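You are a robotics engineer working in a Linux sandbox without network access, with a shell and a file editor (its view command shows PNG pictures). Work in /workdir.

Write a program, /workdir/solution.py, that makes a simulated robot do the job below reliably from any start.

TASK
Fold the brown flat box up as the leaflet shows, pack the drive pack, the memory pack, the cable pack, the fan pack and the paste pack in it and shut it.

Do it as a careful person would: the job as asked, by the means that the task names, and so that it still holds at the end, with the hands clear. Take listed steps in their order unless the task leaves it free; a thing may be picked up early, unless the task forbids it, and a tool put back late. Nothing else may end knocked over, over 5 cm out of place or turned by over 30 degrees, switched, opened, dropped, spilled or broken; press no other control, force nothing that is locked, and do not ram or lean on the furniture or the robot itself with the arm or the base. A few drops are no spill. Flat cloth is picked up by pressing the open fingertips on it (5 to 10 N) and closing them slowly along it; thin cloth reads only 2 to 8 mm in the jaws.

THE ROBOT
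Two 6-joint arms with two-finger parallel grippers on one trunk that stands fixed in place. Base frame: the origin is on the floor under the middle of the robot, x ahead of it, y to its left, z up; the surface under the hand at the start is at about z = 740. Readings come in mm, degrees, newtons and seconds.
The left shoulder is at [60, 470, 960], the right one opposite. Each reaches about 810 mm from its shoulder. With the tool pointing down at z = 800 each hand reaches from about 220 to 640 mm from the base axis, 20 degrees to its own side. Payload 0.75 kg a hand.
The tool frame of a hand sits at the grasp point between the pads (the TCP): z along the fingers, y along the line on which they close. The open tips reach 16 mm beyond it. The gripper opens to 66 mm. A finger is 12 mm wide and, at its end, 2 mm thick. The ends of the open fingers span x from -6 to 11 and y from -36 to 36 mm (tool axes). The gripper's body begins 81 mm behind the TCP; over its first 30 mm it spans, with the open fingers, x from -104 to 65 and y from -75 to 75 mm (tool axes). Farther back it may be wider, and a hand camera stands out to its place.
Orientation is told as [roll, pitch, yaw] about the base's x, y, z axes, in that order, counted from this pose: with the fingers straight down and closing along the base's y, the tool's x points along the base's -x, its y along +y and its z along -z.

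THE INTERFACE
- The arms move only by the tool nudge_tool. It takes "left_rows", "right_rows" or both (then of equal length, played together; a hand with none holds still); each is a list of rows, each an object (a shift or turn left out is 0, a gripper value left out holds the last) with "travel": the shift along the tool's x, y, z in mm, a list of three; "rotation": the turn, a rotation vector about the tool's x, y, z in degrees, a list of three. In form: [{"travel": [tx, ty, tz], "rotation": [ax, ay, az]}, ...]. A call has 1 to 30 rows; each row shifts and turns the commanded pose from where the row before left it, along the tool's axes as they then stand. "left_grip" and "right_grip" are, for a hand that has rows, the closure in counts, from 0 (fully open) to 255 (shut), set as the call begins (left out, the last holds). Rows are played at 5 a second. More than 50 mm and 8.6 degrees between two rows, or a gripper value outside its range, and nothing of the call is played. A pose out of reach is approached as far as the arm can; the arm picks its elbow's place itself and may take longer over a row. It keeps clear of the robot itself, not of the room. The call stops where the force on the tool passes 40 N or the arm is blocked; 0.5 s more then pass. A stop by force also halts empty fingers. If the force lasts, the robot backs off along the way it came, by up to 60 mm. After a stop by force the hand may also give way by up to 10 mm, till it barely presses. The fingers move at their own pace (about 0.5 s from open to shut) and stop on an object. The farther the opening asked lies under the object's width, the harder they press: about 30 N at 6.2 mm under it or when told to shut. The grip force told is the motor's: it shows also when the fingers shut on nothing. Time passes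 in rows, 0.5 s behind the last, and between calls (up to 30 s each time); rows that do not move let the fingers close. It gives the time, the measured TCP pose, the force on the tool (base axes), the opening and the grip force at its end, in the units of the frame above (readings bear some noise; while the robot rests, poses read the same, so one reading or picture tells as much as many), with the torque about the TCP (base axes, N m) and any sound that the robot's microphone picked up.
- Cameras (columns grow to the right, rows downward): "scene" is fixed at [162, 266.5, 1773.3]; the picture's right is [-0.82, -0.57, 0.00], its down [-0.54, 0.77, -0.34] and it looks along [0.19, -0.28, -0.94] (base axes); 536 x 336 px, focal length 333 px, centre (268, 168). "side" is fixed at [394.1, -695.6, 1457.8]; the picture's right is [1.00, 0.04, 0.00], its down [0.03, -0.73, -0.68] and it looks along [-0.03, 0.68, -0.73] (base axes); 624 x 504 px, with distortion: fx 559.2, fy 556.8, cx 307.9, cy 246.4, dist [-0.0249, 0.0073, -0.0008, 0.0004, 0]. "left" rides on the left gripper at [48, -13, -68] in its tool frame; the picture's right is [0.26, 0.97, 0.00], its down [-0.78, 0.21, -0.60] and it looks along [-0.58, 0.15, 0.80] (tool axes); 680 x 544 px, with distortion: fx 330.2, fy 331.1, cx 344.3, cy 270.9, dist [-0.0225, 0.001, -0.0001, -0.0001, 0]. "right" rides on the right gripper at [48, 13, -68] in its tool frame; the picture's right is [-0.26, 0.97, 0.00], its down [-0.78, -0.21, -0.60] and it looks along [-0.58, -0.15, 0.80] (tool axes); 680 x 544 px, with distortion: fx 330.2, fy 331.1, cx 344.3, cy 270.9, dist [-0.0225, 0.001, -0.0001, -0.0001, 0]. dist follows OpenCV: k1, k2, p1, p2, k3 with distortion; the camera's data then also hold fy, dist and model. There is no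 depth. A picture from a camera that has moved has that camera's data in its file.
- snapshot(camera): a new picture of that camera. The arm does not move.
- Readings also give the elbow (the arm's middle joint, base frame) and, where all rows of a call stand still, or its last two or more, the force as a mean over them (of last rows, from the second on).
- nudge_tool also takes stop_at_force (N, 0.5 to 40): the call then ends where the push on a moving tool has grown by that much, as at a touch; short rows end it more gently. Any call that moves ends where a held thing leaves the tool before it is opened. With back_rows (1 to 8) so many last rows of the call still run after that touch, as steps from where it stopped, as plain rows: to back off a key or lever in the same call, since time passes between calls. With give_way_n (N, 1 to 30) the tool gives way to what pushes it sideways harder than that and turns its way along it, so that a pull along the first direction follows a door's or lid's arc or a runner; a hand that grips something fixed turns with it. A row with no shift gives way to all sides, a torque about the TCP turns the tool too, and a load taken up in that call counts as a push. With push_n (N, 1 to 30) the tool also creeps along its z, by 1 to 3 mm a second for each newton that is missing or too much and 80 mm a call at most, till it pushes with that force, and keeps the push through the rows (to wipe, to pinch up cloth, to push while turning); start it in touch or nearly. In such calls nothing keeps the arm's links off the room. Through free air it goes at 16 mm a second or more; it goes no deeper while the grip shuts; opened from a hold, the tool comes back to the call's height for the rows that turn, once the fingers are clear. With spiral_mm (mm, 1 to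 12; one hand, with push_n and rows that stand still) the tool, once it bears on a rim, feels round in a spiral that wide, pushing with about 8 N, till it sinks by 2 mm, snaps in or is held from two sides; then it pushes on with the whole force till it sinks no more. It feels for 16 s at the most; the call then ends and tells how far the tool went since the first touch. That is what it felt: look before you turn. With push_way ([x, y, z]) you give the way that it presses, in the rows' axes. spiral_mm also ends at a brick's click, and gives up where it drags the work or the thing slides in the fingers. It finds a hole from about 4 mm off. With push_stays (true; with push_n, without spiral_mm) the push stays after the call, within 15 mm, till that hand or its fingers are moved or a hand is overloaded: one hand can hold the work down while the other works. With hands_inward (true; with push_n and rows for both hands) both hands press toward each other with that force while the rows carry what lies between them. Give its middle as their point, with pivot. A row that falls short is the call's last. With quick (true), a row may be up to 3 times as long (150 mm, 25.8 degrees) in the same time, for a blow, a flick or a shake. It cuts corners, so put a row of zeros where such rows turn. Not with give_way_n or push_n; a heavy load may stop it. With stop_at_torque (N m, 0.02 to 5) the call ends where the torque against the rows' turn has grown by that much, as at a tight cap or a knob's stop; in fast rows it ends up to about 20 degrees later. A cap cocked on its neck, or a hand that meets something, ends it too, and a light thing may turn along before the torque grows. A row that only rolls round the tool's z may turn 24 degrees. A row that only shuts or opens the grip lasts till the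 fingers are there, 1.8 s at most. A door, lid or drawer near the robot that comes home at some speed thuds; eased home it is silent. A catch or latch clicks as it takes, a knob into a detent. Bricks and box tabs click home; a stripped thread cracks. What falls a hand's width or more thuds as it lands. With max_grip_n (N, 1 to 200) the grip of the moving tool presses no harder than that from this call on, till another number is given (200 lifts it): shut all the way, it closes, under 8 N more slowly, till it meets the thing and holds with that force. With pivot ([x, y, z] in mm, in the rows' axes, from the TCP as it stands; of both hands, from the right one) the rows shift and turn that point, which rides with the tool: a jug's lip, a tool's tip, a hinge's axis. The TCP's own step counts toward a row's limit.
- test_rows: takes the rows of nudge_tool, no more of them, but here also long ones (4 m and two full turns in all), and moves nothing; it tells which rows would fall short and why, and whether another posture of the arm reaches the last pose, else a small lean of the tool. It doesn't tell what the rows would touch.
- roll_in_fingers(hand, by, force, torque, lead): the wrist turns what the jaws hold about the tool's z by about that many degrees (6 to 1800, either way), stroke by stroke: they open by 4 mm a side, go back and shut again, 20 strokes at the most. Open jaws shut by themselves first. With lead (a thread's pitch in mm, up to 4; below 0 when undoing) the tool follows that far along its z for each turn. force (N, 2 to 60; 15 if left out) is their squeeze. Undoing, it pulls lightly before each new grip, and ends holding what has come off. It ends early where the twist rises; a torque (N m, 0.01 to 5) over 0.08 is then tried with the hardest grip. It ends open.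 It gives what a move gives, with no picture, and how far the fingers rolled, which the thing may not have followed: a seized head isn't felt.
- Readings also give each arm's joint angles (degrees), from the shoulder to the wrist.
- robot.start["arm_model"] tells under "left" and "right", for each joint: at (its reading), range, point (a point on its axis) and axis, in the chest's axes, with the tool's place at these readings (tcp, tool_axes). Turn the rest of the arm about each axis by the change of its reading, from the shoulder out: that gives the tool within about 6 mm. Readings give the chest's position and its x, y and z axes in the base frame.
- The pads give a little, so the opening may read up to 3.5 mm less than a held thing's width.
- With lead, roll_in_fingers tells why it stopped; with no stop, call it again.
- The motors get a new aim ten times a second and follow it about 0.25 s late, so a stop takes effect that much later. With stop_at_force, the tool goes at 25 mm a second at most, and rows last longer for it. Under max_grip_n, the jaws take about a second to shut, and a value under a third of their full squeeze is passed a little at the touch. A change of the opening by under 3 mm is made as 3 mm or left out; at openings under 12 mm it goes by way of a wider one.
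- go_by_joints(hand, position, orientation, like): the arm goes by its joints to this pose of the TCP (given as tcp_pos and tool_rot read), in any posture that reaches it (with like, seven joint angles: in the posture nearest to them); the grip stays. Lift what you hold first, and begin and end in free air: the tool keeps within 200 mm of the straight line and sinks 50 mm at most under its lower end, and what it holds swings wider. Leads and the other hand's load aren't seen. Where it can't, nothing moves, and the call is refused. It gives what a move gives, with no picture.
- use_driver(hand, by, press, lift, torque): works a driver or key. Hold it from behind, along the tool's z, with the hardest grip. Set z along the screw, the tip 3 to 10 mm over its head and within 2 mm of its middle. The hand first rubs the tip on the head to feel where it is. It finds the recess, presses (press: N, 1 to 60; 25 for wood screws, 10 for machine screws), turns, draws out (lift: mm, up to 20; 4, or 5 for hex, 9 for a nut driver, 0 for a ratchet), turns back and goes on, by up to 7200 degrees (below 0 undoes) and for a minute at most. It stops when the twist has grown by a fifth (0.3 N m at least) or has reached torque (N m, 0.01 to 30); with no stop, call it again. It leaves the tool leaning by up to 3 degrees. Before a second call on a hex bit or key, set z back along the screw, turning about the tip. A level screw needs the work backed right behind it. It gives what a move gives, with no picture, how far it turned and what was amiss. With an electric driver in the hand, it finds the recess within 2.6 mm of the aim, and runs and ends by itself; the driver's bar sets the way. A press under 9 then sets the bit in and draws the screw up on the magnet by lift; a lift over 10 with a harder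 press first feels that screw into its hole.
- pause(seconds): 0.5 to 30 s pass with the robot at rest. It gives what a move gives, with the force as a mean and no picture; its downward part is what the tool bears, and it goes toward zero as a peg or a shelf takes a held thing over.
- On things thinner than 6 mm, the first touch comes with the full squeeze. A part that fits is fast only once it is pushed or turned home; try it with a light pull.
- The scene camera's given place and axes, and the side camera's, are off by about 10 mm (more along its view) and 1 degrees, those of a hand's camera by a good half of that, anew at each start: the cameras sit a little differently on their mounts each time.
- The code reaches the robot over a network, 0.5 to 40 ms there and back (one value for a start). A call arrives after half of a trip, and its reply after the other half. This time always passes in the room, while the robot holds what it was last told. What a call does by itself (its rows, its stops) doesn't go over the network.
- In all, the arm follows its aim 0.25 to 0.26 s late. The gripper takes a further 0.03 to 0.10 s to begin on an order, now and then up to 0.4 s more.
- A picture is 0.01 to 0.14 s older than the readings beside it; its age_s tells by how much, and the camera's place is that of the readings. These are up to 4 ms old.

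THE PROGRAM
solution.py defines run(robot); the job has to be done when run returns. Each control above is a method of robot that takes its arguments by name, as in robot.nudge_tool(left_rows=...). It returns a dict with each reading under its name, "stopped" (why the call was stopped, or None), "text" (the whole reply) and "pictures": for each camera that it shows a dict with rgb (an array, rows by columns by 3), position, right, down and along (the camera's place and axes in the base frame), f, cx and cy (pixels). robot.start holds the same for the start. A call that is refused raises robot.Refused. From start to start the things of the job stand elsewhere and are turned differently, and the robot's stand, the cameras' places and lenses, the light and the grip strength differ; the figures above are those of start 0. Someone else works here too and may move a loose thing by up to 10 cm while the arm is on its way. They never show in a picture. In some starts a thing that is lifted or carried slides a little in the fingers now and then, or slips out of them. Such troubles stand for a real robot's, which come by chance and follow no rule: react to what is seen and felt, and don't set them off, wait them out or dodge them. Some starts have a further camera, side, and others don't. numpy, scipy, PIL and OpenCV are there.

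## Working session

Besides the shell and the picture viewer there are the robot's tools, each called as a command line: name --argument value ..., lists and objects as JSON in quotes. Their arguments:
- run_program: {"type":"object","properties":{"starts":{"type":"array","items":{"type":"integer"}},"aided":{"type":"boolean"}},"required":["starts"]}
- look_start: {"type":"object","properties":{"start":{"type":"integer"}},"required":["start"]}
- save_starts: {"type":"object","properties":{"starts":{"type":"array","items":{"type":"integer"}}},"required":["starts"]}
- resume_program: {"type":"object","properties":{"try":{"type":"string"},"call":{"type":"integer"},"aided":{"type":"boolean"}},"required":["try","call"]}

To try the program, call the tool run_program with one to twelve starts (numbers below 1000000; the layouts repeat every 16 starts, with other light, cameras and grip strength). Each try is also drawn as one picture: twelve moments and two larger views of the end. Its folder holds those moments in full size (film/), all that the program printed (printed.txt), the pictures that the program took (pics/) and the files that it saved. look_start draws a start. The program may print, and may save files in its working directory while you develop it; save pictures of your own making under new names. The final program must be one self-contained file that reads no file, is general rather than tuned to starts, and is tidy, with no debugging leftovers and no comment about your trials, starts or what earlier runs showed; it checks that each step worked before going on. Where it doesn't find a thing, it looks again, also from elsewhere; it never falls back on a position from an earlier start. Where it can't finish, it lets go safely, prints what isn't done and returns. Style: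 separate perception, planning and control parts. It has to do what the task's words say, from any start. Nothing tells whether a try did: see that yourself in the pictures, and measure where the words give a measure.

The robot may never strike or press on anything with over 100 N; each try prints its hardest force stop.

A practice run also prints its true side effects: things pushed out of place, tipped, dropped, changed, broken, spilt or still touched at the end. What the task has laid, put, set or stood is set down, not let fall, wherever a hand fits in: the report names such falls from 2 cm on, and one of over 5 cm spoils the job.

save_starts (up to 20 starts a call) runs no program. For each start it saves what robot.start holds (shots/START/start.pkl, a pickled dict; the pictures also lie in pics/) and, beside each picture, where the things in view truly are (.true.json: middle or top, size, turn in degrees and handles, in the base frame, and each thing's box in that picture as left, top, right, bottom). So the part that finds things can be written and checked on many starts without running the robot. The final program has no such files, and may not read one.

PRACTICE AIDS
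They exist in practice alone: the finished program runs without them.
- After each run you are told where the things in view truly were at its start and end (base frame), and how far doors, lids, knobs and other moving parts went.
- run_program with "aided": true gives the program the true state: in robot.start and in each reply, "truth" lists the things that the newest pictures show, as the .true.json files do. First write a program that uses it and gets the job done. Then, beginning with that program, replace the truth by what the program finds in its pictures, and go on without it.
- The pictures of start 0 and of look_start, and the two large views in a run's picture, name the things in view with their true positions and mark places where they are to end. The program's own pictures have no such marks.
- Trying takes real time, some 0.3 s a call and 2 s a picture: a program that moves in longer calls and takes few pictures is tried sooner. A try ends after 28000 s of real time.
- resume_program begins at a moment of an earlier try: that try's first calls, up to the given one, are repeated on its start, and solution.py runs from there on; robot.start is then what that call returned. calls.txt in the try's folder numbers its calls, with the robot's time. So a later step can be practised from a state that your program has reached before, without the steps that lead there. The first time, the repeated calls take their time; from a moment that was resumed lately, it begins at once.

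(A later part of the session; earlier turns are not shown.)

```bash
cd /workdir && cat src/f_fold.py | cut -c1-200
```

```text
    # ---- working with one hand while the other holds the box down

    def pinch(self, hand, thick=False):
        """Shut the fingers, and make sure that they have card between them."""
        width = self.arms.grip(hand, 0, rows=2)
        if not (5.5 < width < 11.5 if thick else 0.8 < width < 5.0):
            raise Failed(f"the {hand} hand's fingers closed to {width} mm")

    def take_hold(self, hold, press=HOLDING):
        """From above its place, press a hand on the box, or take a wall between its fingers and press that down."""
        arms, hand = self.arms, hold.hand
        spot = self.scene.frame @ inverse(hold.frame) @ hold.poses[0]
        arms[hand].contact = TIP
        if hold.wall is None:
            arms.move({hand: moved(spot, Z * 6)}, free=True)
            arms.settle(hand, within=2.0)
            arms.press(hand, spot, press)
        else:
            arms.move({hand: [moved(spot, Z * 50), spot]}, 15.0, free=True)
            arms.settle(hand, within=2.0)
            self.pinch(hand, hold.wall == "front")
            if press:
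                arms.move({hand: spot}, 4.0, {hand: -Z * press})

    def take_up(self, plan, press=HOLDING):
        """Bring both hands over their places, look, and take hold of the box."""
        scene, hold = self.scene, plan.hold
        log(plan.hand, 'room', plan.room, 'pen', plan.penalty, 'hold', hold.wall, hold.room, hold.penalty)  # DEV
        hold.frame = scene.frame
        self.arms.travel({plan.hand: plan.poses[0], hold.hand: hold.poses[1]},
                         openings={plan.hand: getattr(plan, "start_opening", plan.opening), hold.hand: hold.opening})
        self.look_at_box(*HANDS)
        self.take_hold(hold, press)
        self.look_at_box(plan.hand)

    def work(self, plan, steps, step=6.0, **options):
        """Lead the working hand through these (pose, force)."""
        poses, forces = zip(*steps)
        self.arms.move({plan.hand: list(poses)}, step, {plan.hand: forces}, **options)

    def lift_off(self, hand, opening=None):
        self.arms.move({hand: moved(self.arms[hand].goal, Z * 1)}, forces={hand: NO_FORCE})
        if opening is not None:
            self.arms.grip(hand, opening)
        self.arms.move({hand: moved(self.arms[hand].goal, Z * 72)})

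    def let_go(self, plan, last):
        """Lift the working hand to this pose, and the holding hand off the box."""
        self.work(plan, [(last, NO_FORCE)], 20.0)
        self.lift_off(plan.hold.hand, plan.hold.wall and PINCH)

    def carry_box(self, place):
        """Draw the box over the table to this place, by a standing wall."""
        scene, arms = self.scene, self.arms
        plan = required(plan_carry(scene, place))
        hand, plan.hold.frame = plan.hand, scene.frame
        log('carry', hand, plan.hold.wall, scene.place, '->', np.array(place), plan.room, plan.penalty)  # DEV
        arms.travel({hand: plan.hold.poses[1], other_hand(hand): parked(other_hand(hand))}, openings={hand: PINCH})
        self.look_at_box(hand)
        self.take_hold(plan.hold, 0)
        start = arms[hand].goal
        way = [move @ start for move in box_way(scene.place, place)]
        arms.move({hand: [moved(pose, Z * 4) for pose in way] + way[-1:]}, 12.0, free=True)
        arms.settle(hand, within=3.0)
        frame = arms[hand].pose @ inverse(start) @ scene.frame
        self.lift_off(hand, PINCH)
        scene.expect_place(place_of(frame))
        if not self.locked:
            scene.expect_angle(plan.hold.wall, 86, 5)

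    def slide_box(self, place):
        """Draw the box over the table to this place, with the fingertips pressed on its flat ends."""
        scene, arms = self.scene, self.arms
        plan = required(plan_slide(scene, place))
        ways = {part.hand: part.poses for part in (plan, plan.hold)}
        log('slide', scene.place, '->', np.array(place), plan.worth)  # DEV
        arms.travel({hand: poses[0] for hand, poses in ways.items()}, openings=dict.fromkeys(HANDS, 0))
        self.look_at_box()
        for hand in HANDS:
            arms[hand].contact = TIP
        arms.move({hand: moved(poses[1], Z * 6) for hand, poses in ways.items()}, free=True)
        for hand, poses in ways.items():
            arms.press(hand, poses[1], DRAWING)
        shifts = {hand: (poses[-2] - poses[1])[:3, 3] for hand, poses in ways.items()}
        drags = {hand: DRAWING * (0.6 * shift / max(np.linalg.norm(shift), 25.0) - Z) for hand, shift in shifts.items()}
        arms.move({hand: poses[2:-1] for hand, poses in ways.items()}, 8.0, drags)
        T('slid'); S('left'); S('right')  # DEV
        for hand in HANDS:
            arms[hand].goal = moved(arms[hand].goal, (arms[hand].pose - arms[hand].goal)[:3, 3] * [1, 1, 0])
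        arms.move({hand: moved(arms[hand].goal, Z * 1) for hand in HANDS}, forces=dict.fromkeys(HANDS, NO_FORCE))
        arms.move({hand: moved(arms[hand].goal, Z * 72) for hand in HANDS})
        scene.expect_place(place)

    # ---- folding

    def tip(self, plan, name):
        """Give the two flat sides their first bend."""
        scene, arms = self.scene, self.arms
        self.take_up(plan, PINNING)
        hand, scoop, length = plan.hand, plan.scoop, LENGTH[kind(name)]
        pivot, reach = Space(scene).hinge(name) @ turn(Z, 180), plan.span + length
        arms[hand].contact = scoop.contact()
        arms.move({hand: scoop.at(pivot, reach + 8, 0, 8)}, free=True)
        arms.settle(hand, within=1.5)
        self.work(plan, [(scoop.at(pivot, reach + 7, 0), -Z * 4)], 4.0)
        self.work(plan, [(scoop.at(pivot, reach - 1, 0), hinge_force(pivot, 0, push) - Z * 4) for push in (2, EDGE_PUSH)], 2.0)
        N('pushed', plan, pivot)  # DEV
        for angles in ((8, 16, 24, 32, 39, 46), (39, 32, 24, 16)):
            self.work(plan, [(scoop.at(pivot, reach - 1, angle), hinge_force(pivot, angle, EDGE_PUSH, 1.5))
                             for angle in angles], 12.0)
            N('tipped', plan, pivot)  # DEV
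        self.work(plan, [(scoop.at(pivot, reach + beyond, angle, above, 9), NO_FORCE)
                         for beyond, angle, above in ((-1, 15, 0), (14, 12, 0), (12, 0, 2))], 12.0)
        N('out', plan, pivot)  # DEV
        self.work(plan, [(scoop.at(pivot, reach, angle, 0, tilt) @ rigid(Z * depth), hinge_force(pivot, -tilt, push))
                         for angle, tilt, depth, push in REGRIP], 10.0)
        arms.wait(2.0)
        N('again', plan, pivot)  # DEV
        self.pinch_fold(plan, scoop.at(pivot, reach - 25, TIPPED - 4, 0, 30, 0), pivot @ rigid(X * plan.span), length)
        scene.expect_angle(name, 23, 8)
        scene.expect_angle(twin(name), 48, 8)

    def pinch_fold(self, plan, pinch, hinge, length):
        """Shut the fingers on a raised panel, take the other hand away, and stand the panel upright on its crease."""
        arms, hand = self.arms, plan.hand
        arms[hand].contact = TIP
        self.work(plan, [(pinch, NO_FORCE)], 9.0, openings={hand: 0})
        N('pinched', plan, hinge)  # DEV
        self.pinch(hand)
        self.lift_off(plan.hold.hand, plan.hold.wall and PINCH)
        self.work(plan, [(plan.scoop.at(hinge, length - 25, 90, above, tilt, 0), -Z * press)
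                         for above, tilt, press in ((14, 12, 0), (0, 0, 5))], 10.0)
        arms.wait(1.5)
        N('down', plan, hinge)  # DEV
        self.work(plan, [(plan.scoop.at(hinge, length - 22, 72, 0, 12, 0), NO_FORCE)], 8.0)
        arms.grip(hand, PINCH)
        arms.move({hand: moved(backed(arms[hand].goal, 35), Z * 40)})

    def fold_lid_panel(self, plan, name):
        """Tip the tray by its front wall, pinch a wing or the flap in the air, set it down and fold it over."""
        scene, arms = self.scene, self.arms
        self.take_up(plan, 0)
        hand, holder, first = plan.hand, plan.hold.hand, TIPPING[kind(name)][1]
        space = Space(scene, angles={"back": 0, "lid": 0})
        grasp = inverse(space.frame) @ arms[holder].goal
        arms[hand].contact = TIP
        arms.move({holder: [tipped(space, name, share) @ grasp for share in (0.25, 0.5, 0.75, 1.0)]}, 15.0, free=True)
        pinch = pinching_panel(space, name, plan.scoop, first, 1.0)
        N('tipped', plan, space.hinge(name))  # DEV
        arms.move({hand: pinch}, 15.0, free=True)
        N('round', plan, space.hinge(name))  # DEV
        self.pinch(hand)
        shares = (0.75, 0.5, 0.25, 0.0)
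        arms.move({holder: [tipped(space, name, share) @ grasp for share in shares],
                   hand: [pinching_panel(space, name, plan.scoop, 90 + share * (first - 90), share) for share in shares]}, 15.0)
        N('down', plan, space.hinge(name))  # DEV
        self.work(plan, [(pinching_panel(space, name, plan.scoop, PINCH_FOLD), -Z * 4)], 8.0)
        arms.wait(SETTING / 2)
        N('over', plan, space.hinge(name))  # DEV
        self.work(plan, [(pinching_panel(space, name, plan.scoop, 88), NO_FORCE)], 10.0)
        arms.grip(hand, 34)
        self.let_go(plan, backed(arms[hand].goal, 60))
        scene.expect_angle(name, 58, 8)

    def sweep(self, plan, name):
        """Fold a panel over whose edge is off the table."""
        scene, arms = self.scene, self.arms
        self.take_up(plan)
        hinge, length = Space(scene).hinge(name), LENGTH[kind(name)]
        scoop, end = plan.scoop, OVERFOLD[kind(name)]
        arms[plan.hand].contact = scoop.contact()
        start = max(scene.angles[name] - 25, 0)
        arms.move({plan.hand: [scoop.at(hinge, length + 10, start, 40), scoop.at(hinge, length + 10, start, 4)]}, free=True)
        self.work(plan, [(scoop.at(hinge, length + 2, start), -Z * 2)]
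                  + [(scoop.at(hinge, length - inset, angle), hinge_force(hinge, angle, push, 2 + angle / 32))
                     for inset, angle, push in ((6, 25, 3), (12, 55, 0), (12, 85, 0), (12, 112, 0), (12, 132, 0))
                     if angle > start])
        for short, newtons in ((8, 7), (0, 8), (0, 13), (0, 18), (0, 23)):
            self.work(plan, [(scoop.at(hinge, length - 12, end - short), hinge_force(hinge, end + 10, 0, newtons))] * 2)
            N('over %d' % newtons, plan, hinge)  # DEV
            x, _, z = apply(inverse(hinge) @ arms[plan.hand].pose, scoop.contact())
            if math.degrees(math.atan2(z - 4.5 * abs(sin(scoop.lean)), x)) > end - 4 or arms.load(plan.hand) > 31:
                break
        arms.wait(SETTING)
        self.work(plan, [(scoop.at(hinge, length + beyond, angle), NO_FORCE)
                         for beyond, angle in ((-12, 132), (-12, 100), (-4, 50))], 10.0)
        self.let_go(plan, scoop.at(hinge, length - 4, 50, 50))
        scene.expect_angle(name, 0.65 * (end - 16), 6)
        for ear in family(name)[1:]:
            scene.expect_angle(ear, -18, 12)

    def fold_ear(self, plan, name):
        scene = self.scene
        self.take_up(plan, 8.0)
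        space = Space(scene, angles={PANELS[name][0]: 88})
        hinge = hinge_frame(space.panels[PANELS[name][0]], name)
        self.arms[plan.hand].contact = TIP
        start = against_ear(space, name, plan.first, plan.axes, 8)
        self.arms.move({plan.hand: [moved(start, Z * 65), start]}, free=True)
        self.work(plan, [(against_ear(space, name, angle, plan.axes), hinge_force(hinge, angle, 0, angle / 90))
                         for angle in np.linspace(plan.first, OVERFOLD[kind(name)], 8)], 8.0)
        self.arms.wait(SETTING)
        N('ear', plan, hinge)  # DEV
        self.work(plan, [(against_ear(space, name, angle, plan.axes), NO_FORCE) for angle in (125, 100, 76)], 12.0)
        self.let_go(plan, moved(against_ear(space, name, 76, plan.axes), Z * 65))
        scene.expect_angle(name, 90, 6)

    def fold_front(self, plan):
        """Raise the front panels, roll them over the ears and lock them."""
        scene, arms = self.scene, self.arms
        self.take_up(plan, 0)
        hand, holder, scoop = plan.hand, plan.hold.hand, plan.scoop
        held, arms.clicked = arms[holder].pose, False
        if scene.angles["ridge"] + scene.angles["inner"] > 50:
            self.raise_curled_front(plan)
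            roll = ROLL[2:]
        else:
            self.raise_flat_front(plan)
            roll = ROLL
        for radius, angle, tilt, opening, push in roll:
            arms[hand].contact = scoop.contact(opening)
            hinge = moved(hinge_frame(scene.frame, "front"), (arms[holder].pose - held)[:3, 3] * [1, 1, 0])
            self.work(plan, [(scoop.at(hinge @ RIDGE, radius, angle, 0, tilt, opening),
                              hinge_force(hinge, min(angle + 10, 180), 0, push))], 5.0, openings={hand: opening})
            N('roll', plan, hinge_frame(scene.frame, "front") @ RIDGE)  # DEV
        arms[hand].contact = TIP
        self.lock_front(plan, hinge)

    def hold_upright(self, hold):
        """Press the pinched side down and lean it inward, so that its ear lies low enough for the wall to roll over it."""
        pinch, inward = self.arms[hold.hand].goal, -hinge_frame(self.scene.frame, hold.wall)[:3, 0]
        self.arms.move({hold.hand: pinch}, forces={hold.hand: -Z * 15})
        self.arms.move({hold.hand: moved(pinch, inward * 4)}, 2.0, {hold.hand: inward * 4 - Z * 15})

    def raise_flat_front(self, plan):
        """Lift the box, get the shut fingers under the front panels, and stand them up."""
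        arms, hand, holder, scoop = self.arms, plan.hand, plan.hold.hand, plan.scoop
        hinge, down = hinge_frame(self.scene.frame, "front"), arms[holder].goal
        arms[hand].contact = scoop.contact(0)
        arms.move({holder: moved(down, Z * LIFT), hand: scoop.at(hinge, 135, 0, 8, 40, 0)}, 15.0, openings={hand: 0})
        N('lifted', plan, hinge)  # DEV
        arms.move({hand: scoop.at(hinge, 94, 0, 8, 40, 0)}, 10.0)
        N('under', plan, hinge)  # DEV
        arms.move({holder: down, hand: scoop.at(hinge, *FRONT_SWEEP[0], 0, 40, 0)}, 5.0,
                  {hand: hinge_force(hinge, 60, 0, 3)})
        self.hold_upright(plan.hold)
        N('down', plan, hinge)  # DEV
        self.work(plan, [(scoop.at(hinge, radius, angle, 0, 40, 0), hinge_force(hinge, angle, 0, 3))
                         for radius, angle in FRONT_SWEEP[1:]], 8.0)
        N('up', plan, hinge)  # DEV

    def raise_curled_front(self, plan):
        """Stand up a wall that was rolled before with the outer finger, while the inner one passes over it."""
        arms, hinge = self.arms, hinge_frame(self.scene.frame, "front")
        self.hold_upright(plan.hold)
        arms[plan.hand].contact = TIP
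        self.work(plan, [(plan.scoop.at(hinge @ rigid(X * outward), 74, 90, 0, 40, WIDEST), hinge_force(hinge, 90, 0, push))
                         for outward, push in ((35, 0), (-10, 2), (-44, 6))], 10.0, openings={plan.hand: WIDEST})
        N('curled up', plan, hinge)  # DEV

    def lock_front(self, plan, hinge):
        """Squeeze the rolled wall together, rocking the hand to lift the tabs over the floor, and push them home."""
        scene, arms, hand = self.scene, self.arms, plan.hand

        def astride(inward, height, tilt=0.0):
            return plan.scoop.at(hinge @ rigid(X * -inward), height, 90, 0, tilt, 0)

        self.work(plan, [(astride(9, 10, -5), -Z * 6)], 4.0, openings={hand: 30})
        N('low', plan, hinge)  # DEV
        for tilt in [-10] + [-7] * 6:
            self.work(plan, [(astride(6, 14, tilt), NO_FORCE)], 4.0, openings={hand: min(arms.opening(hand) + 7, 30)})
            self.work(plan, [(astride(5, 14, tilt), NO_FORCE)] * 3, openings={hand: 0})
            N('shut', plan, hinge)  # DEV
            self.work(plan, [(astride(4, 14, 5), NO_FORCE)] * 3, 5.0)
            N('rocked', plan, hinge)  # DEV
            if arms.opening(hand) < 10.2:
                break
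        self.work(plan, [(astride(4, 14), -Z * 5)], max_grip_n=16)
        for newtons in (18, 26):
            if not arms.clicked and arms.load(hand) < 26:
                arms.bear_down(hand, newtons)
                N('dragged', plan, hinge)  # DEV
        top = moved(arms[hand].pose, Z * (TABLE + 55 - apply(arms[hand].pose, TIP)[2]))
        self.work(plan, [(moved(arms[hand].pose, Z * 2), NO_FORCE)])
        arms.grip(hand, min(arms.opening(hand) + 22, WIDEST))
        self.work(plan, [(moved(top, Z * 14), NO_FORCE)], 20.0)
        arms.grip(hand, 0)
        for inward in (0, 2.5, 5, 7.5):
            spot = moved(top, hinge[:3, 0] * -inward)
            arms.move({hand: moved(spot, Z * 10)}, free=True)
            self.work(plan, [(spot, -Z * 12)] + [(spot, -Z * 24)] * 4, 8.0)
            N('pressed', plan, hinge)  # DEV
            self.work(plan, [(spot, NO_FORCE), (moved(spot, Z * 14), NO_FORCE)], 20.0)
            N('off', plan, hinge)  # DEV
        self.let_go(plan, moved(top, Z * 30))
        for name, angle in LOCKED.items():
            scene.expect_angle(name, angle, 1.5)

    # ---- the lid

    def push_lid(self, plan, frame, way, newtons, step):
        poses = [on_lid(frame, plan.axes, *station) for station in way]
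        self.work(plan, [(pose, newtons * inward) for pose, inward in poses], step)

    def raise_lid(self, plan):
        """Tip the tray, get under the lid's end, and fold the back wall up with it."""
        scene, arms = self.scene, self.arms
        self.take_up(plan, 0)
        hand, holder = plan.hand, plan.hold.hand
        frame, down = scene.frame, arms[holder].goal
        arms[hand].contact = TIP
        arms.move({holder: tipped(Space(scene), "flap") @ inverse(frame) @ down, hand: under_lid(frame, plan.axes, 50)}, 12.0)
        T('tipped')  # DEV
        arms.move({hand: under_lid(frame, plan.axes, -24)}, 12.0)
        T('under')  # DEV
        arms.move({holder: down, hand: on_lid(frame, plan.axes, *RAISING[0])[0]}, 8.0)
        arms.move({holder: down}, forces={holder: -Z * 12})
        self.push_lid(plan, frame, RAISING[1:], 3, 15.0)
        arms.wait(SETTING / 2)
        T('raised')  # DEV
        self.push_lid(plan, frame, RAISING[-2:0:-1], 0, 15.0)
        self.let_go(plan, behind_lid(frame, plan.axes))
        scene.expect_angle("back", 42, 8)
        scene.expect_angle("lid", 4, 6)

    def shut_lid(self, plan):
        """Push the lid over till it stands ajar, the other hand holding the front wall as long as it can; then tuck."""
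        scene, arms = self.scene, self.arms
        self.take_up(plan, 12)
        hand, holder, frame = plan.hand, plan.hold.hand, scene.frame
        arms[hand].contact = TIP
        self.push_lid(plan, frame, CLOSING[:1], 0, 15.0)
        self.push_lid(plan, frame, CLOSING[1:], 3, 10.0)
        T('close'); S(hand); S(holder)  # DEV
        shift = apply(arms[holder].pose, TIP) - apply(arms[holder].goal, TIP)
        frame = moved(frame, frame[:3, 1] * np.dot(shift, frame[:3, 1]))
        pinch = moved(arms[holder].goal, shift)
        arms.move({holder: pinch}, forces={holder: NO_FORCE})
        arms.move({holder: from_under_lid(frame, pinch)}, 15.0, openings={holder: 20})
        T('left')  # DEV
        self.push_lid(plan, frame, [AJAR], 4, 8.0)
        T('ajar'); S(hand)  # DEV
        self.tuck_flap(plan, frame)
        for name, angle in SHUT.items():
            scene.expect_angle(name, angle, 3)

    def tuck_flap(self, plan, frame):
        """One hand straddles the lid's front corner and bends the flap in, while the other backs the box."""
        arms, hand, tuck = self.arms, plan.hand, plan.tuck
        tucker, stop = arms[tuck.hand], tuck.stop.poses[-1]
        backward = frame[:3, 1]

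        def astride(lid, point, back=0.0, down=0.0):
            return astride_lid(frame, tuck.scoop, lid, np.asarray(point, float)), backward * back - Z * down

        first = astride(66, on_flap(66, 45))[0]
        tucker.contact = tuck.scoop.contact(STRADDLE)
        arms.move({tuck.hand: [*joint_path(tuck.hand, tucker.goal, moved(first, Z * 45), 4), moved(first, Z * 8)]},
                  free=True, openings={tuck.hand: STRADDLE})
        arms.settle(tuck.hand, within=1.5)
        self.work(tuck, [astride(66, on_flap(66, 45), 0, 1)], 4.0)
        T('astride'); S(tuck.hand, tucker.contact)  # DEV
        behind = moved(stop, backward * 12)
        arms.move({hand: [backed(arms[hand].goal, 30), moved(behind, Z * 70), moved(behind, Z * 7)]},
                  forces={hand: NO_FORCE}, free=True)
        arms.move({hand: moved(stop, Z * 7)}, 6.0, free=True)
        arms.settle(hand, within=1.5)
        arms.press(hand, stop, 14)
        T('stop'); S(hand)  # DEV
        frame = moved(frame, backward * (np.dot(apply(arms[hand].pose, TIP) - apply(stop, TIP), backward) - 4))
        self.work(tuck, [astride(66, on_flap(66, flap), back, 2) for flap, back in ((70, 0), (85, 1.5))], 4.0)
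        extra = 0.0
        for lid, flap in TUCKING:
            pose, force = astride(lid, on_flap(lid, flap), 1.5, 3)
            self.work(tuck, [(moved(pose, backward * extra), force)], 4.0)
            short = np.dot(apply(pose, tucker.contact) - apply(tucker.pose, tucker.contact), backward)
            extra = np.clip(extra + 0.7 * short, -4, 14)
            T('tuck %.0f' % extra)  # DEV
        self.work(tuck, [astride(lid, (0, -WALL_V, 65), 0, down) for lid, down in ((83, 3), (91, 6), (91, 15), (91, 15))], 4.0)
        T('tucked')  # DEV
        self.lift_off(tuck.hand)
        arms.move({hand: moved(stop, Z * 1)}, forces={hand: NO_FORCE})
        arms.move({hand: [moved(behind, Z * 8), moved(behind, Z * 90)]})
```

```bash
cd /workdir && cat src/e_job.py src/g_pack.py | cut -c1-200; cat dev/harness.py | cut -c1-200; cat dev/y1.py dev/y3.py
```

```text
# ============================================================ the job

HOLDING = 21.0                    # N with which one hand holds the box down
DRAWING = 9.0                     # N with which it presses to draw the box along
PINNING = 18.0                    # N with which it pins a flat panel
EDGE_PUSH = 7.0                   # N on the edge of a flat panel, so that the fingertip takes it along
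PACK_GRIP = 15.0                  # N with which a pack is held
FOUND = 0.38                      # the score from which on a match is taken for a pack
SETTING = 5.0                     # s for which a crease is held over, to take its set


# The poses from which the right hand looks at the blank to begin with: offset from it, lean and heading.
FIRST_VIEWS = [((-70, -210, 190), (0.15, 0.2), 50), ((-50, -130, 120), (0.1, 0.6), -10), ((40, -150, 110), (0.5, 0.5), -70),
               ((60, -220, 160), (0.0, 0.1), 120), ((20, -140, 130), (0.3, 0.35), 175), ((0, -200, 170), (0.45, 0.1), 85)]


class Job:
    def __init__(self, robot):
        self.scene = Scene(robot.start)
        self.arms = Arms(robot, self.scene)
        self.first_picture = Picture("scene", robot.start["pictures"]["scene"])
        self.calibrated = False
        self.locked = False                           # whether the front wall's tabs are home
        self.held = None                              # the tool's pose in the frame of the pack that it last took
        self.tries = collections.Counter()
        self.doubtful = None                          # the creases worked on since the box was last looked over

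    @property
    def empty_hands(self):
        return [hand for hand in HANDS if hand not in self.scene.carried]

    # ---- looking

    def find_blank(self):
        """With the hands out of the way, find the flat box and the leaflet in the scene camera; gives its picture."""
        scene, arms = self.scene, self.arms
        scene.forget()
        for hand in HANDS:
            arms.swing(hand, moved(parked(hand), Z * 25 * (self.tries["finding the box"] - 1)))
        overview = arms.picture("scene")
        scene.expect_place(HOME)
        score, place = search_box(scene, overview, range(0, 360, 3))
        if score < 0.35:
            raise Failed("the flat box was not found")
        scene.expect_place(place, 25.0, 4.0)
        scene.learn_tones([overview])
        scene.fit(overview)
        self.find_leaflet(overview)
        return overview

    def find_leaflet(self, overview):
        matches = [search_leaflet(self.scene, picture) for picture in (overview, self.first_picture)]
        self.scene.leaflet = max(matches, key=by_score)[1]

    def view_blank(self):
        """Each hand's pictures of the flat box, from several poses."""
        scene, arms = self.scene, self.arms
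        middle = apply(scene.frame, (0, 70, 0)) * [0.5, 0.5, 1] + [205, 0, 0]
        pictures = {hand: [] for hand in HANDS}
        for offset, lean, heading in FIRST_VIEWS:
            poses = {hand: facing(middle + np.multiply(offset, [1, sign, 1]), (lean[0], lean[1] * sign, -1), heading * sign)
                     for hand, sign in MIRROR.items()}
            poses = {hand: pose for hand, pose in poses.items() if Space(scene).room(hand, pose) > 0}
            if poses:
                arms.travel(poses, openings=dict.fromkeys(HANDS, WIDEST))
            for hand in poses:
                pictures[hand].append(arms.picture(hand))
        return pictures

    def calibrate(self):
        """Learn the arms' and cameras' errors from the flat box, whose shape is known; then find the packs."""
        scene = self.scene
        self.attempt("finding the box", 4)
        overview = self.find_blank()
        views = self.view_blank()
        for hand in HANDS:
            scene.assume(scene.CAMERA[hand], *measure_mount(hand, views[hand], scene.mount[hand]))
            scene.learn_tones(views[hand])
        fitted = [scene.fit(picture) for pair in itertools.zip_longest(*views.values()) for picture in pair if picture]
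        scene.fit(overview)
        self.find_leaflet(overview)
        for hand in HANDS:
            self.arms[hand].rest_here()
        pictures = [self.first_picture, overview, *self.look_around(0)]
        log('cal', fitted, round(scene.misfit(pictures[-1:]), 3), scene.edge_marks(pictures[-1:]).mean()); B('cal'); T('cal')  # DEV
        if np.mean(fitted) < 0.7 or scene.misfit(pictures[-1:]) > LOST / 2:
            raise Failed("the box didn't lie still")
        scene.bare = bare_table(scene, pictures)
        self.find_packs(PACKS, pictures)
        self.calibrated = True

    def look_around(self, turn_number):
        """Pictures of the table on both sides of the box, from one of several places."""
        x, y, heading = ((265, 400, 0), (300, 300, 35), (330, 480, -45), (430, 330, -150))[turn_number % 4]
        self.arms.travel({hand: facing((x, -sign * y, TABLE + 250), -Z, -sign * heading) for hand, sign in MIRROR.items()},
                         openings=dict.fromkeys(self.empty_hands, WIDEST))
        return [self.arms.picture(camera) for camera in (*HANDS, "scene")]

    def find_packs(self, names, pictures):
        """Note where these packs lie, as far as the pictures show them."""
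        for name in names:
            score, frame = max((search_pack(self.scene, picture, name) for picture in pictures), key=by_score)
            log('find', name, round(score, 2), place_of(frame))  # DEV
            if score > FOUND:
                self.scene.loose[name] = frame

    def look_at_box(self, *hands):
        """Refresh the box's place from the scene camera and those of these hands; it must still lie about as believed."""
        pictures = [self.arms.picture(camera) for camera in ("scene", *hands)]
        trial = self.scene.supposing()
        trial.expect_place()
        refit(trial, pictures)
        NOTE(self, 'look', pictures, trial)  # DEV
        if not fits_pictures(trial, pictures, least_mark=-0.045):
            raise Failed("the box isn't where it was")
        self.scene.adopt(trial)

    def survey(self, doubtful):
        """Look the box over with all cameras, from elsewhere if need be; the creases named may stand at any angle."""
        scene, arms = self.scene, self.arms
        on_lid = any(name in family("back") for name in doubtful)
        trials = []
        for height, creases in ((0, doubtful), (70, doubtful), (130, loose_creases(self.locked))):
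            target = apply(scene.frame, (0, 150 if on_lid else 0, height))
            arms.travel({hand: viewing_pose(Space(scene), hand, target) for hand in HANDS},
                        openings=dict.fromkeys(self.empty_hands, WIDEST))
            pictures, trial = [arms.picture(camera) for camera in ("scene", *HANDS)], scene.supposing()
            fits = make_out(trial, pictures, creases)
            SURVEY(self, pictures, creases, trial, fits)  # DEV
            trials.append((0 if fits else trial.misfit(pictures) + 0.001, trial))
            if fits:
                break
        misfit, trial = min(trials, key=by_score)
        if misfit > 2 * LOST:
            raise Failed("the box can't be made out")
        scene.adopt(trial)

    # ---- the packs

    def see_pack(self, hand, name, near, reach=45.0):
        """Where a hand's camera sees a pack that should lie about here, or None."""
        picture = self.arms.picture(hand)
        score, frame = locate_pack(self.scene, picture, name, near, reach)
        SEE(self, picture, name, near, score, frame)  # DEV
        return frame if score > FOUND else None

    def pick_up(self, name, targets):
        """Go over a pack, look at it, and take it so that it can be set down in one of these frames."""
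        scene, arms = self.scene, self.arms
        plan = required(plan_picking(scene, name, targets))
        hand = plan.hand
        for _ in range(3):
            arms.travel({hand: plan.poses[0], other_hand(hand): parked(other_hand(hand))}, openings={hand: WIDEST})
            believed = scene.loose.pop(name)
            found = self.see_pack(hand, name, believed)
            if found is None:
                raise Failed(f"the {name} pack isn't where it was")
            scene.loose[name] = found
            plan = required(plan_picking(scene, name, targets, [hand]))
            distance, angle = apart(plan.poses[0], arms[hand].goal)
            if distance < 30 and angle < 25:
                break
        log('pick', name, hand, 'lean', plan.lean, plan.worth)  # DEV
        arms[hand].contact = TIP
        _, above, _, around = plan.poses
        arms.move({hand: [above, moved(around, Z * 18)]}, free=True, openings={hand: plan.opening})
        arms.settle(hand, within=1.5)
        arms.move({hand: around}, 9.0, free=True)
        del scene.loose[name]
        width = arms.grip(hand, 0, PACK_GRIP, rows=6)
        log('   gripped', width, arms.reply[hand + '_gripper_force'], PT(name, hand))  # DEV
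        if not -9 < width - PACKS[name][0] < 3:
            raise Failed(f"the fingers closed to {width} mm at the {name} pack")
        scene.carried[hand], self.held = name, plan.held
        arms.move({hand: above}, 20.0, free=True)

    def still_holding(self, hand):
        name = self.scene.carried[hand]
        log('   holding', self.arms.opening(hand), PT(name, hand))  # DEV
        if self.arms.opening(hand) < PACKS[name][0] - 11:
            del self.scene.carried[hand]
            raise Failed(f"the {name} pack slipped out of the fingers")

    def set_down(self, targets, in_box=False):
        """Carry the held pack to one of these frames and let go of it there."""
        scene, arms = self.scene, self.arms
        (hand, name), = scene.carried.items()

        def setting(frames):
            self.still_holding(hand)
            bare = scene.supposing()
            bare.carried = {}
            return required(plan_setting(Space(bare), name, hand, self.held, frames))

        def note(frame):
            if in_box:
                scene.packed[name] = inverse(scene.frame) @ frame
            else:
                scene.loose[name] = frame

        final, believed = setting(targets), scene.frame
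        arms.travel({hand: final.poses[0]})
        self.still_holding(hand)
        if in_box:
            self.look_at_box(hand)
            final = setting([scene.frame @ inverse(believed) @ final.frame])
        arms.move({hand: moved(final.poses[1], Z * 26)}, 20.0, free=True)
        arms.settle(hand, within=1.2)
        arms.move({hand: final.poses[1]}, 7.0, free=True)
        self.still_holding(hand)
        del scene.carried[hand]
        note(final.frame)
        arms.grip(hand, PACKS[name][0] + 6, rows=2)
        arms.move({hand: [moved(final.poses[1], Z * 30), final.poses[0]]}, 15.0, free=True)
        look = looking_down_on(final.poses[1])
        arms.travel({hand: look} if Space(scene).room(hand, look) > 0 else {}, openings={hand: WIDEST})
        found = self.see_pack(hand, name, final.frame, 25.0)
        if found is not None:
            note(found)

    def move_aside(self, name, spots):
        """Put a pack on one of these spots."""
        spot = choose_spot(self.scene, name, spots)
        if spot is None:
            raise Failed(f"there is no spot to put the {name} pack")
        self.pick_up(name, [spot])
        self.set_down([spot])

    def free_hands(self):
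        """Lay a pack that a mishap has left in a hand on a bare spot."""
        scene = self.scene
        for hand, name in list(scene.carried.items()):
            spots = free_spots(scene, name, parked(hand)[:3, 3] + X * 100, [scene.place])
            self.set_down(spots[:12])

    def pack(self, names):
        """Find the first of these packs and lay it in its slot; or move the box or the pack so that a hand can."""
        scene, name = self.scene, names[0]
        while name not in scene.loose:
            self.attempt(f"finding the {name} pack", 6)
            self.find_packs([name], self.look_around(self.tries[f"finding the {name} pack"]))
        plan, moves = plan_packing(scene, name, scene.loose[name]), self.tries["moving for " + name]
        if in_tray(scene, name, scene.loose[name]):
            if plan is None or self.tries[f"packing the {name} pack"] > 3:
                scene.packed[name] = inverse(scene.frame) @ scene.loose.pop(name)
                return
        elif plan is None or plan.worth < 14 - 6 * moves:
            self.attempt("moving for " + name, 5)
            place = packing_place(scene, names) if moves % 2 == 0 else None
            log('>> move for', name, place, plan and plan.worth)  # DEV
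            if place is None:
                self.move_aside(name, handy_spots(scene, name))
            else:
                self.move_box(place)
            return
        self.attempt(f"packing the {name} pack", 6)
        self.pick_up(name, slots(scene))
        self.set_down(slots(scene), in_box=True)
        log('packed', name, place_of(scene.packed[name]), PT(name))  # DEV
        self.doubtful = None if names[1:] else ()

    # ---- the course of the job

    def attempt(self, title, most):
        self.tries[title] += 1
        if self.tries[title] > most:
            raise GivenUp(title)

    def withdraw(self):
        """Let go of the box, wherever the hands were stopped, and get them up into free air."""
        arms = self.arms
        for _ in range(3):
            for hand in HANDS:
                arms[hand].rest_here()
            with contextlib.suppress(Failed, arms.robot.Refused):
                arms.move({hand: arms[hand].pose for hand in self.empty_hands}, free=True, max_grip_n=200,
                          openings={hand: min(max(arms.opening(hand) + 8, 26), WIDEST) for hand in self.empty_hands})
                for hand in HANDS:
                    arms[hand].rest_here()
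                    arms.move({hand: way_out(arms[hand].pose)}, 15.0, free=True)
                for hand in HANDS:
                    arms.swing(hand, arms[hand].goal)
                return
            log('withdraw failed')  # DEV

    def move_box(self, place):
        """Clear the way, and draw the box to this place."""
        scene = self.scene
        places = [place, mirrored(scene, HOME)]
        for name in list(scene.loose):
            if clearance(footprints(scene, places), name, scene.loose[name]) < 30:
                self.move_aside(name, free_spots(scene, name, scene.loose[name][:3, 3], places))
        if distance_between(place, scene.place) > 12:
            if max(scene.angles[name] for name in SIDES) > 64:
                self.carry_box(place)
            else:
                self.slide_box(place)

    def take_step(self, step):
        """Do a step where the box lies, or first move the box to where the hands have room for it."""
        scene, tries = self.scene, self.tries
        place = scene.place
        shunned = [place] if tries[step.title] == 2 and not tries["moving for " + step.title] else []
        supposed = scene.supposing()
        supposed.loose = {}
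        plan = step.planner(supposed)
        patience = tries["moving for " + step.title]
        if plan is None or plan.worth < step.enough - 5 * patience or shunned:
            self.attempt("moving for " + step.title, 6)
            place = required(choose_place(scene, *step.wishes, shunned))
            log('>> move for', step.title, scene.place, '->', place, plan and plan.worth)  # DEV
            self.move_box(place)
            return
        if any(clearance(footprints(scene, []), name, frame) < 22 for name, frame in scene.loose.items()):
            self.attempt("clearing for " + step.title, 4)
            self.move_box(place)
            return
        self.attempt(step.title, 5)
        log('>>', step.title, 'worth', plan.worth)  # DEV
        self.doubtful = step.doubtful
        getattr(self, step.action)(step.planner(scene) or plan, *step.arguments)

    def go_on(self):
        """Do the next thing that the job needs."""
        scene = self.scene
        if not self.calibrated:
            self.calibrate()
        elif self.tries[ROLLING] and self.arms.clicked and not self.locked:
            self.locked, self.doubtful = True, ()
            for name, angle in LOCKED.items():
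                scene.expect_angle(name, angle, 1.5)
        elif self.doubtful is not None:
            self.survey(self.doubtful)
            self.doubtful = None
        else:
            CK('%02d' % sum(self.tries.values()))  # DEV
            self.doubtful = ()
            self.free_hands()
            step = next_fold(scene, self.locked, self.tries)
            if step is None and self.waiting:
                self.pack(self.waiting)
            else:
                self.take_step(step or shutting_step(scene))

    @property
    def waiting(self):
        return [name for name in PACKS if name not in self.scene.packed]

    @property
    def undone(self):
        """What the job still lacks, in words."""
        lacks = [] if self.locked else ["the box isn't folded up"]
        lacks += [f"the {name} pack isn't in the box" for name in self.waiting]
        return lacks + ([] if self.doubtful is None and is_shut(self.scene) else ["the box isn't shut"])

    def work_through(self):
        while self.undone:
            try:
                self.go_on()
            except (Failed, self.arms.robot.Refused) as trouble:
                log('FAILED:', trouble); T('failed')  # DEV
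                self.withdraw()
                self.attempt(f"getting over this: {trouble}", 10)


def run(robot):
    job = Job(robot)
    try:
        job.work_through()
    except GivenUp as step:
        with contextlib.suppress(Failed, robot.Refused):
            job.free_hands()
        job.withdraw()
        print(f"Gave up {step}. Not done: {'; '.join(job.undone)}.")
    else:
        print("The box is folded, packed and shut.")

import pickle,base64,builtins,copy,traceback
np.set_printoptions(precision=1,suppress=True,linewidth=200)
_LOG=open('log.txt','w')
def log(*a): builtins.print(*[round(float(x),1) if isinstance(x,(float,np.floating)) else x for x in a],file=_LOG,flush=True)
_SH={'brown flat box ':'','left ':'-','right ':'+','front ':'f','back ':'b','lid wing':'wing','lid flap':'flap',' ':''}
def _short(n):
    for a,c in _SH.items(): n=n.replace(a,c)
    return n
class Spy:
    def __init__(s,r,n=0): s.r=r; s.start=r.start; s.Refused=r.Refused; s.n=n; s.truth=r.start.get('truth'); s.clock=0; s.pics=0; s.seen=[]; s.raw=[]
    def __getattr__(s,k):
        def f(**kw):
            o=getattr(s.r,k)(**kw); s.n+=1; s.truth=o.get('truth',s.truth); s.clock=o.get('clock',s.clock)
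            if k!='snapshot':
                ex=[l[:230] for l in o['text'].split('\n') if not l.startswith(('clock','left_','right_','chest','left joints','right joints','stops so far'))]
                if ex: log('  !!',s.n,ex)
            else:
                s.pics+=1; c=kw['camera']; d=dict(o['pictures'][c]); d['rgb']=cv2.imencode('.png',np.asarray(d['rgb'],np.uint8))[1]; s.seen=s.seen[-5:]+[o.get('truth')]; s.raw=s.raw[-5:]+[(c,d)]
            return o
        return f
SPY=None;JOB=None
def T(tag='',only=None):
    if not SPY.truth: log(f'[{SPY.n}]',tag); return {}
    D={t['name']:t for t in SPY.truth}; x=D.get('brown flat box')
    log(f'[{SPY.n}]',tag,(*map(round,x['centre']),round(x['yaw']),x['tilt']) if x else None,' '.join(f"{_short(n)}={t['now']:.0f}" for n,t in sorted(D.items()) if 'now' in t and abs(t['now'])>.5))
    return D
def S(h,at=TIP):
    a=JOB.arms[h]; F=JOB.scene.frame; r=JOB.arms.reply
    log('     ',h[0],'tip',apply(inverse(F)@a.pose,at),'err',F[:3,:3].T@(apply(a.pose,at)-apply(a.goal,at)),'rot',F[:3,:3].T@rotation_vector(a.pose[:3,:3]@a.goal[:3,:3].T),'F',np.round(F[:3,:3].T@r[h+
def TF():
    x={t['name']:t for t in SPY.truth or []}.get('brown flat box'); return JOB.scene.frame if x is None else box_frame(*x['centre'][:2],x['yaw'])
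def N(tag,plan,hinge):
    h=plan.hand; A=JOB.arms; H=TF()@inverse(JOB.scene.frame)@hinge; t=apply(inverse(H)@A[h].pose,A[h].contact); f=H[:3,:3].T@A.reply[h+'_force']
    T('%s tip(r%.0f,%.0f° y%.0f) F%.0f,%.0f w%.0f/%.0f |'%(tag,np.hypot(t[0],t[2]),math.degrees(math.atan2(t[2],t[0])),t[1],f[0],f[2],A.opening(h),A.reply[h+'_gripper_force']))
def B(tag=''):
    s=JOB.scene; log('      est',tag,s.place,' '.join(f'{n}={a:.0f}' for n,a in s.angles.items() if abs(a)>1))
def CK(name):
    JOB.arms.robot=None; pickle.dump((SPY.n,_state(JOB)),open(f'ck_{name}.pkl','wb')); JOB.arms.robot=SPY; log('CK',name,SPY.n)
def _state(j):
    return dict(job={k:v for k,v in vars(j).items() if k not in('scene','arms','first_picture')},scene=vars(j.scene),arms={k:v for k,v in vars(j.arms).items() if k not in('scene','robot','arm')},arm={
def begin(robot):
    global SPY,JOB
    if RESUME is None:
        SPY=Spy(robot); JOB=Job(SPY); return JOB
    n,st=pickle.loads(base64.b64decode(RESUME)); SPY=Spy(robot,n); j=JOB=Job.__new__(Job); vars(j).update(st['job'])
    j.scene=Scene.__new__(Scene); vars(j.scene).update(st['scene']); j.arms=Arms.__new__(Arms); vars(j.arms).update(st['arms'],scene=j.scene,robot=SPY,arm={})
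    for h in HANDS: a=j.arms.arm[h]=Arm(h,j.scene); vars(a).update(st['arm'][h])
    return j
def run(robot):
    j=begin(robot)
    try: main(j)
    except Exception: log(traceback.format_exc()[-900:])
def verbose(j):
    mv=j.arms.move
    def m(paths,*a,**k):
        r=mv(paths,*a,**k); A=j.arms; F=TF(); R=F[:3,:3].T; o=[]
        if k.get('free'): return r
        for h in paths:
            a=A[h]; p=apply(a.pose,a.contact)
            o.append('%s tip%s err%s want%s F%s'%(h[0],*[str(np.round(x).astype(int).tolist()).replace(' ','') for x in(apply(inverse(F),p),R@(p-apply(a.goal,a.contact)),R@a.force,-R@A.reply[h+'_force
        T(' '.join(o)); return r
    j.arms.move=m
_TN={'left side':'side-','right side':'side+','left front ear':'front ear-','right front ear':'front ear+','left back ear':'back ear-','right back ear':'back ear+','front wall':'front','wall top':'rid
def true_angles():
    return {_TN[t['name'][15:]]:t['now'] for t in SPY.truth or [] if 'now' in t and t['name'][15:] in _TN}
def sync():
    for n,a in true_angles().items(): JOB.scene.expect_angle(n,a,2)
def todo(j,planner,do,*a):
    p=planner(j.scene,*a)
    if p is None: log('noplan',planner.__name__,a); return
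    log('>>',planner.__name__,*a); do(p,*a); j.look_at_box(p.hand,'scene'); B('after'); T('done'); sync()
TRUE={}
def _merge():
    for t in SPY.truth or []: TRUE[t['name']]=t
def PT(name,hand=None):
    t={x['name']:x for x in SPY.truth or []}.get(name+' pack')
    if t is None: return ''
    if hand: return 'inhand %s tilt %s'%(np.round(apply(inverse(JOB.arms[hand].pose),t['centre'])),t['tilt'])
    return 'true %s %s tilt %s'%(t['centre'],t['yaw'],t['tilt'])
def _true_state(seen):
    D={}
    for tr in seen:
        for t in tr or []: D[t['name']]=t
    b=D.get('brown flat box'); A={_TN[n[15:]]:t['now'] for n,t in D.items() if 'now' in t and n[15:] in _TN}
    return (None if b is None else np.array([*b['centre'][:2],b['yaw']])),A,D
def _dump(j,tag,pictures,doubtful,scene,**more):
    pl,A,D=_true_state(SPY.seen[-len(pictures):])
    pics=[(c,dict(d,in_hand=p.in_hand,arms=p.arms)) for (c,d),p in zip(SPY.raw[-len(pictures):],pictures)]
    pickle.dump(dict(tag=tag,scene={**vars(scene),'bare':None},doubtful=doubtful,place=pl,angles=A,things=D,locked=j.locked,pics=pics,**more),open('d_%04d_%s.pkl'%(SPY.n,tag.split()[0]),'wb'))
    return pl,A
def _err(s,pl): return s.place if pl is None else np.r_[s.place[:2]-pl[:2],wrap(s.place[2]-pl[2])]
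def _q(s,pictures):
    m=s.edge_marks(pictures); return 'mf %.3f m %.2f/%d'%(s.misfit(pictures),m.mean() if len(m) else 0,len(m))
def NOTE(j,tag,pictures,trial):
    pl,A=_dump(j,tag,pictures,(),j.scene)
    log(f'[{SPY.n}]   {tag} est-true' if fits_pictures(trial,pictures,least_mark=-.045) else f'[{SPY.n}] NOFIT',_err(trial,pl),_q(trial,pictures))
def SEE(j,picture,name,near,score,frame):
    _dump(j,'see',[picture],(),j.scene,name=name,near=near); log(f'[{SPY.n}] see',name,'%.2f'%score,place_of(frame),PT(name))
def SURVEY(j,pictures,doubtful,trial,fits):
    pl,A=_dump(j,'survey',pictures,doubtful,j.scene); E=trial.angles
    kin=[k for n in doubtful for k in family(n)]
    log(f'[{SPY.n}] t={SPY.clock:.0f} SURVEY'+('' if fits else ' NOFIT'),np.round(trial.place).astype(int),'e',_err(trial,pl) if pl is not None else '',_q(trial,pictures),' '.join(n.replace('front ear
def ROUTE(space,starts,ends,openings,rooms):
    log(f'[{SPY.n}]   ROUTE',list(ends),round(max(rooms)))
    if max(rooms)<0: pickle.dump((vars(space.scene),starts,ends,openings),open('r_%04d.pkl'%SPY.n,'wb'))
_at=Job.attempt
Job.attempt=lambda s,title,most: _at(s,title,min(most,4))
def main(j):
    try: j.work_through(); log('DONE',SPY.clock,SPY.n,SPY.pics)
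    except GivenUp as e: log('GIVEN UP',e)
def main(j):
    j.doubtful=None
    try: j.go_on()
    except Failed as e: log('FAILED',e)
```

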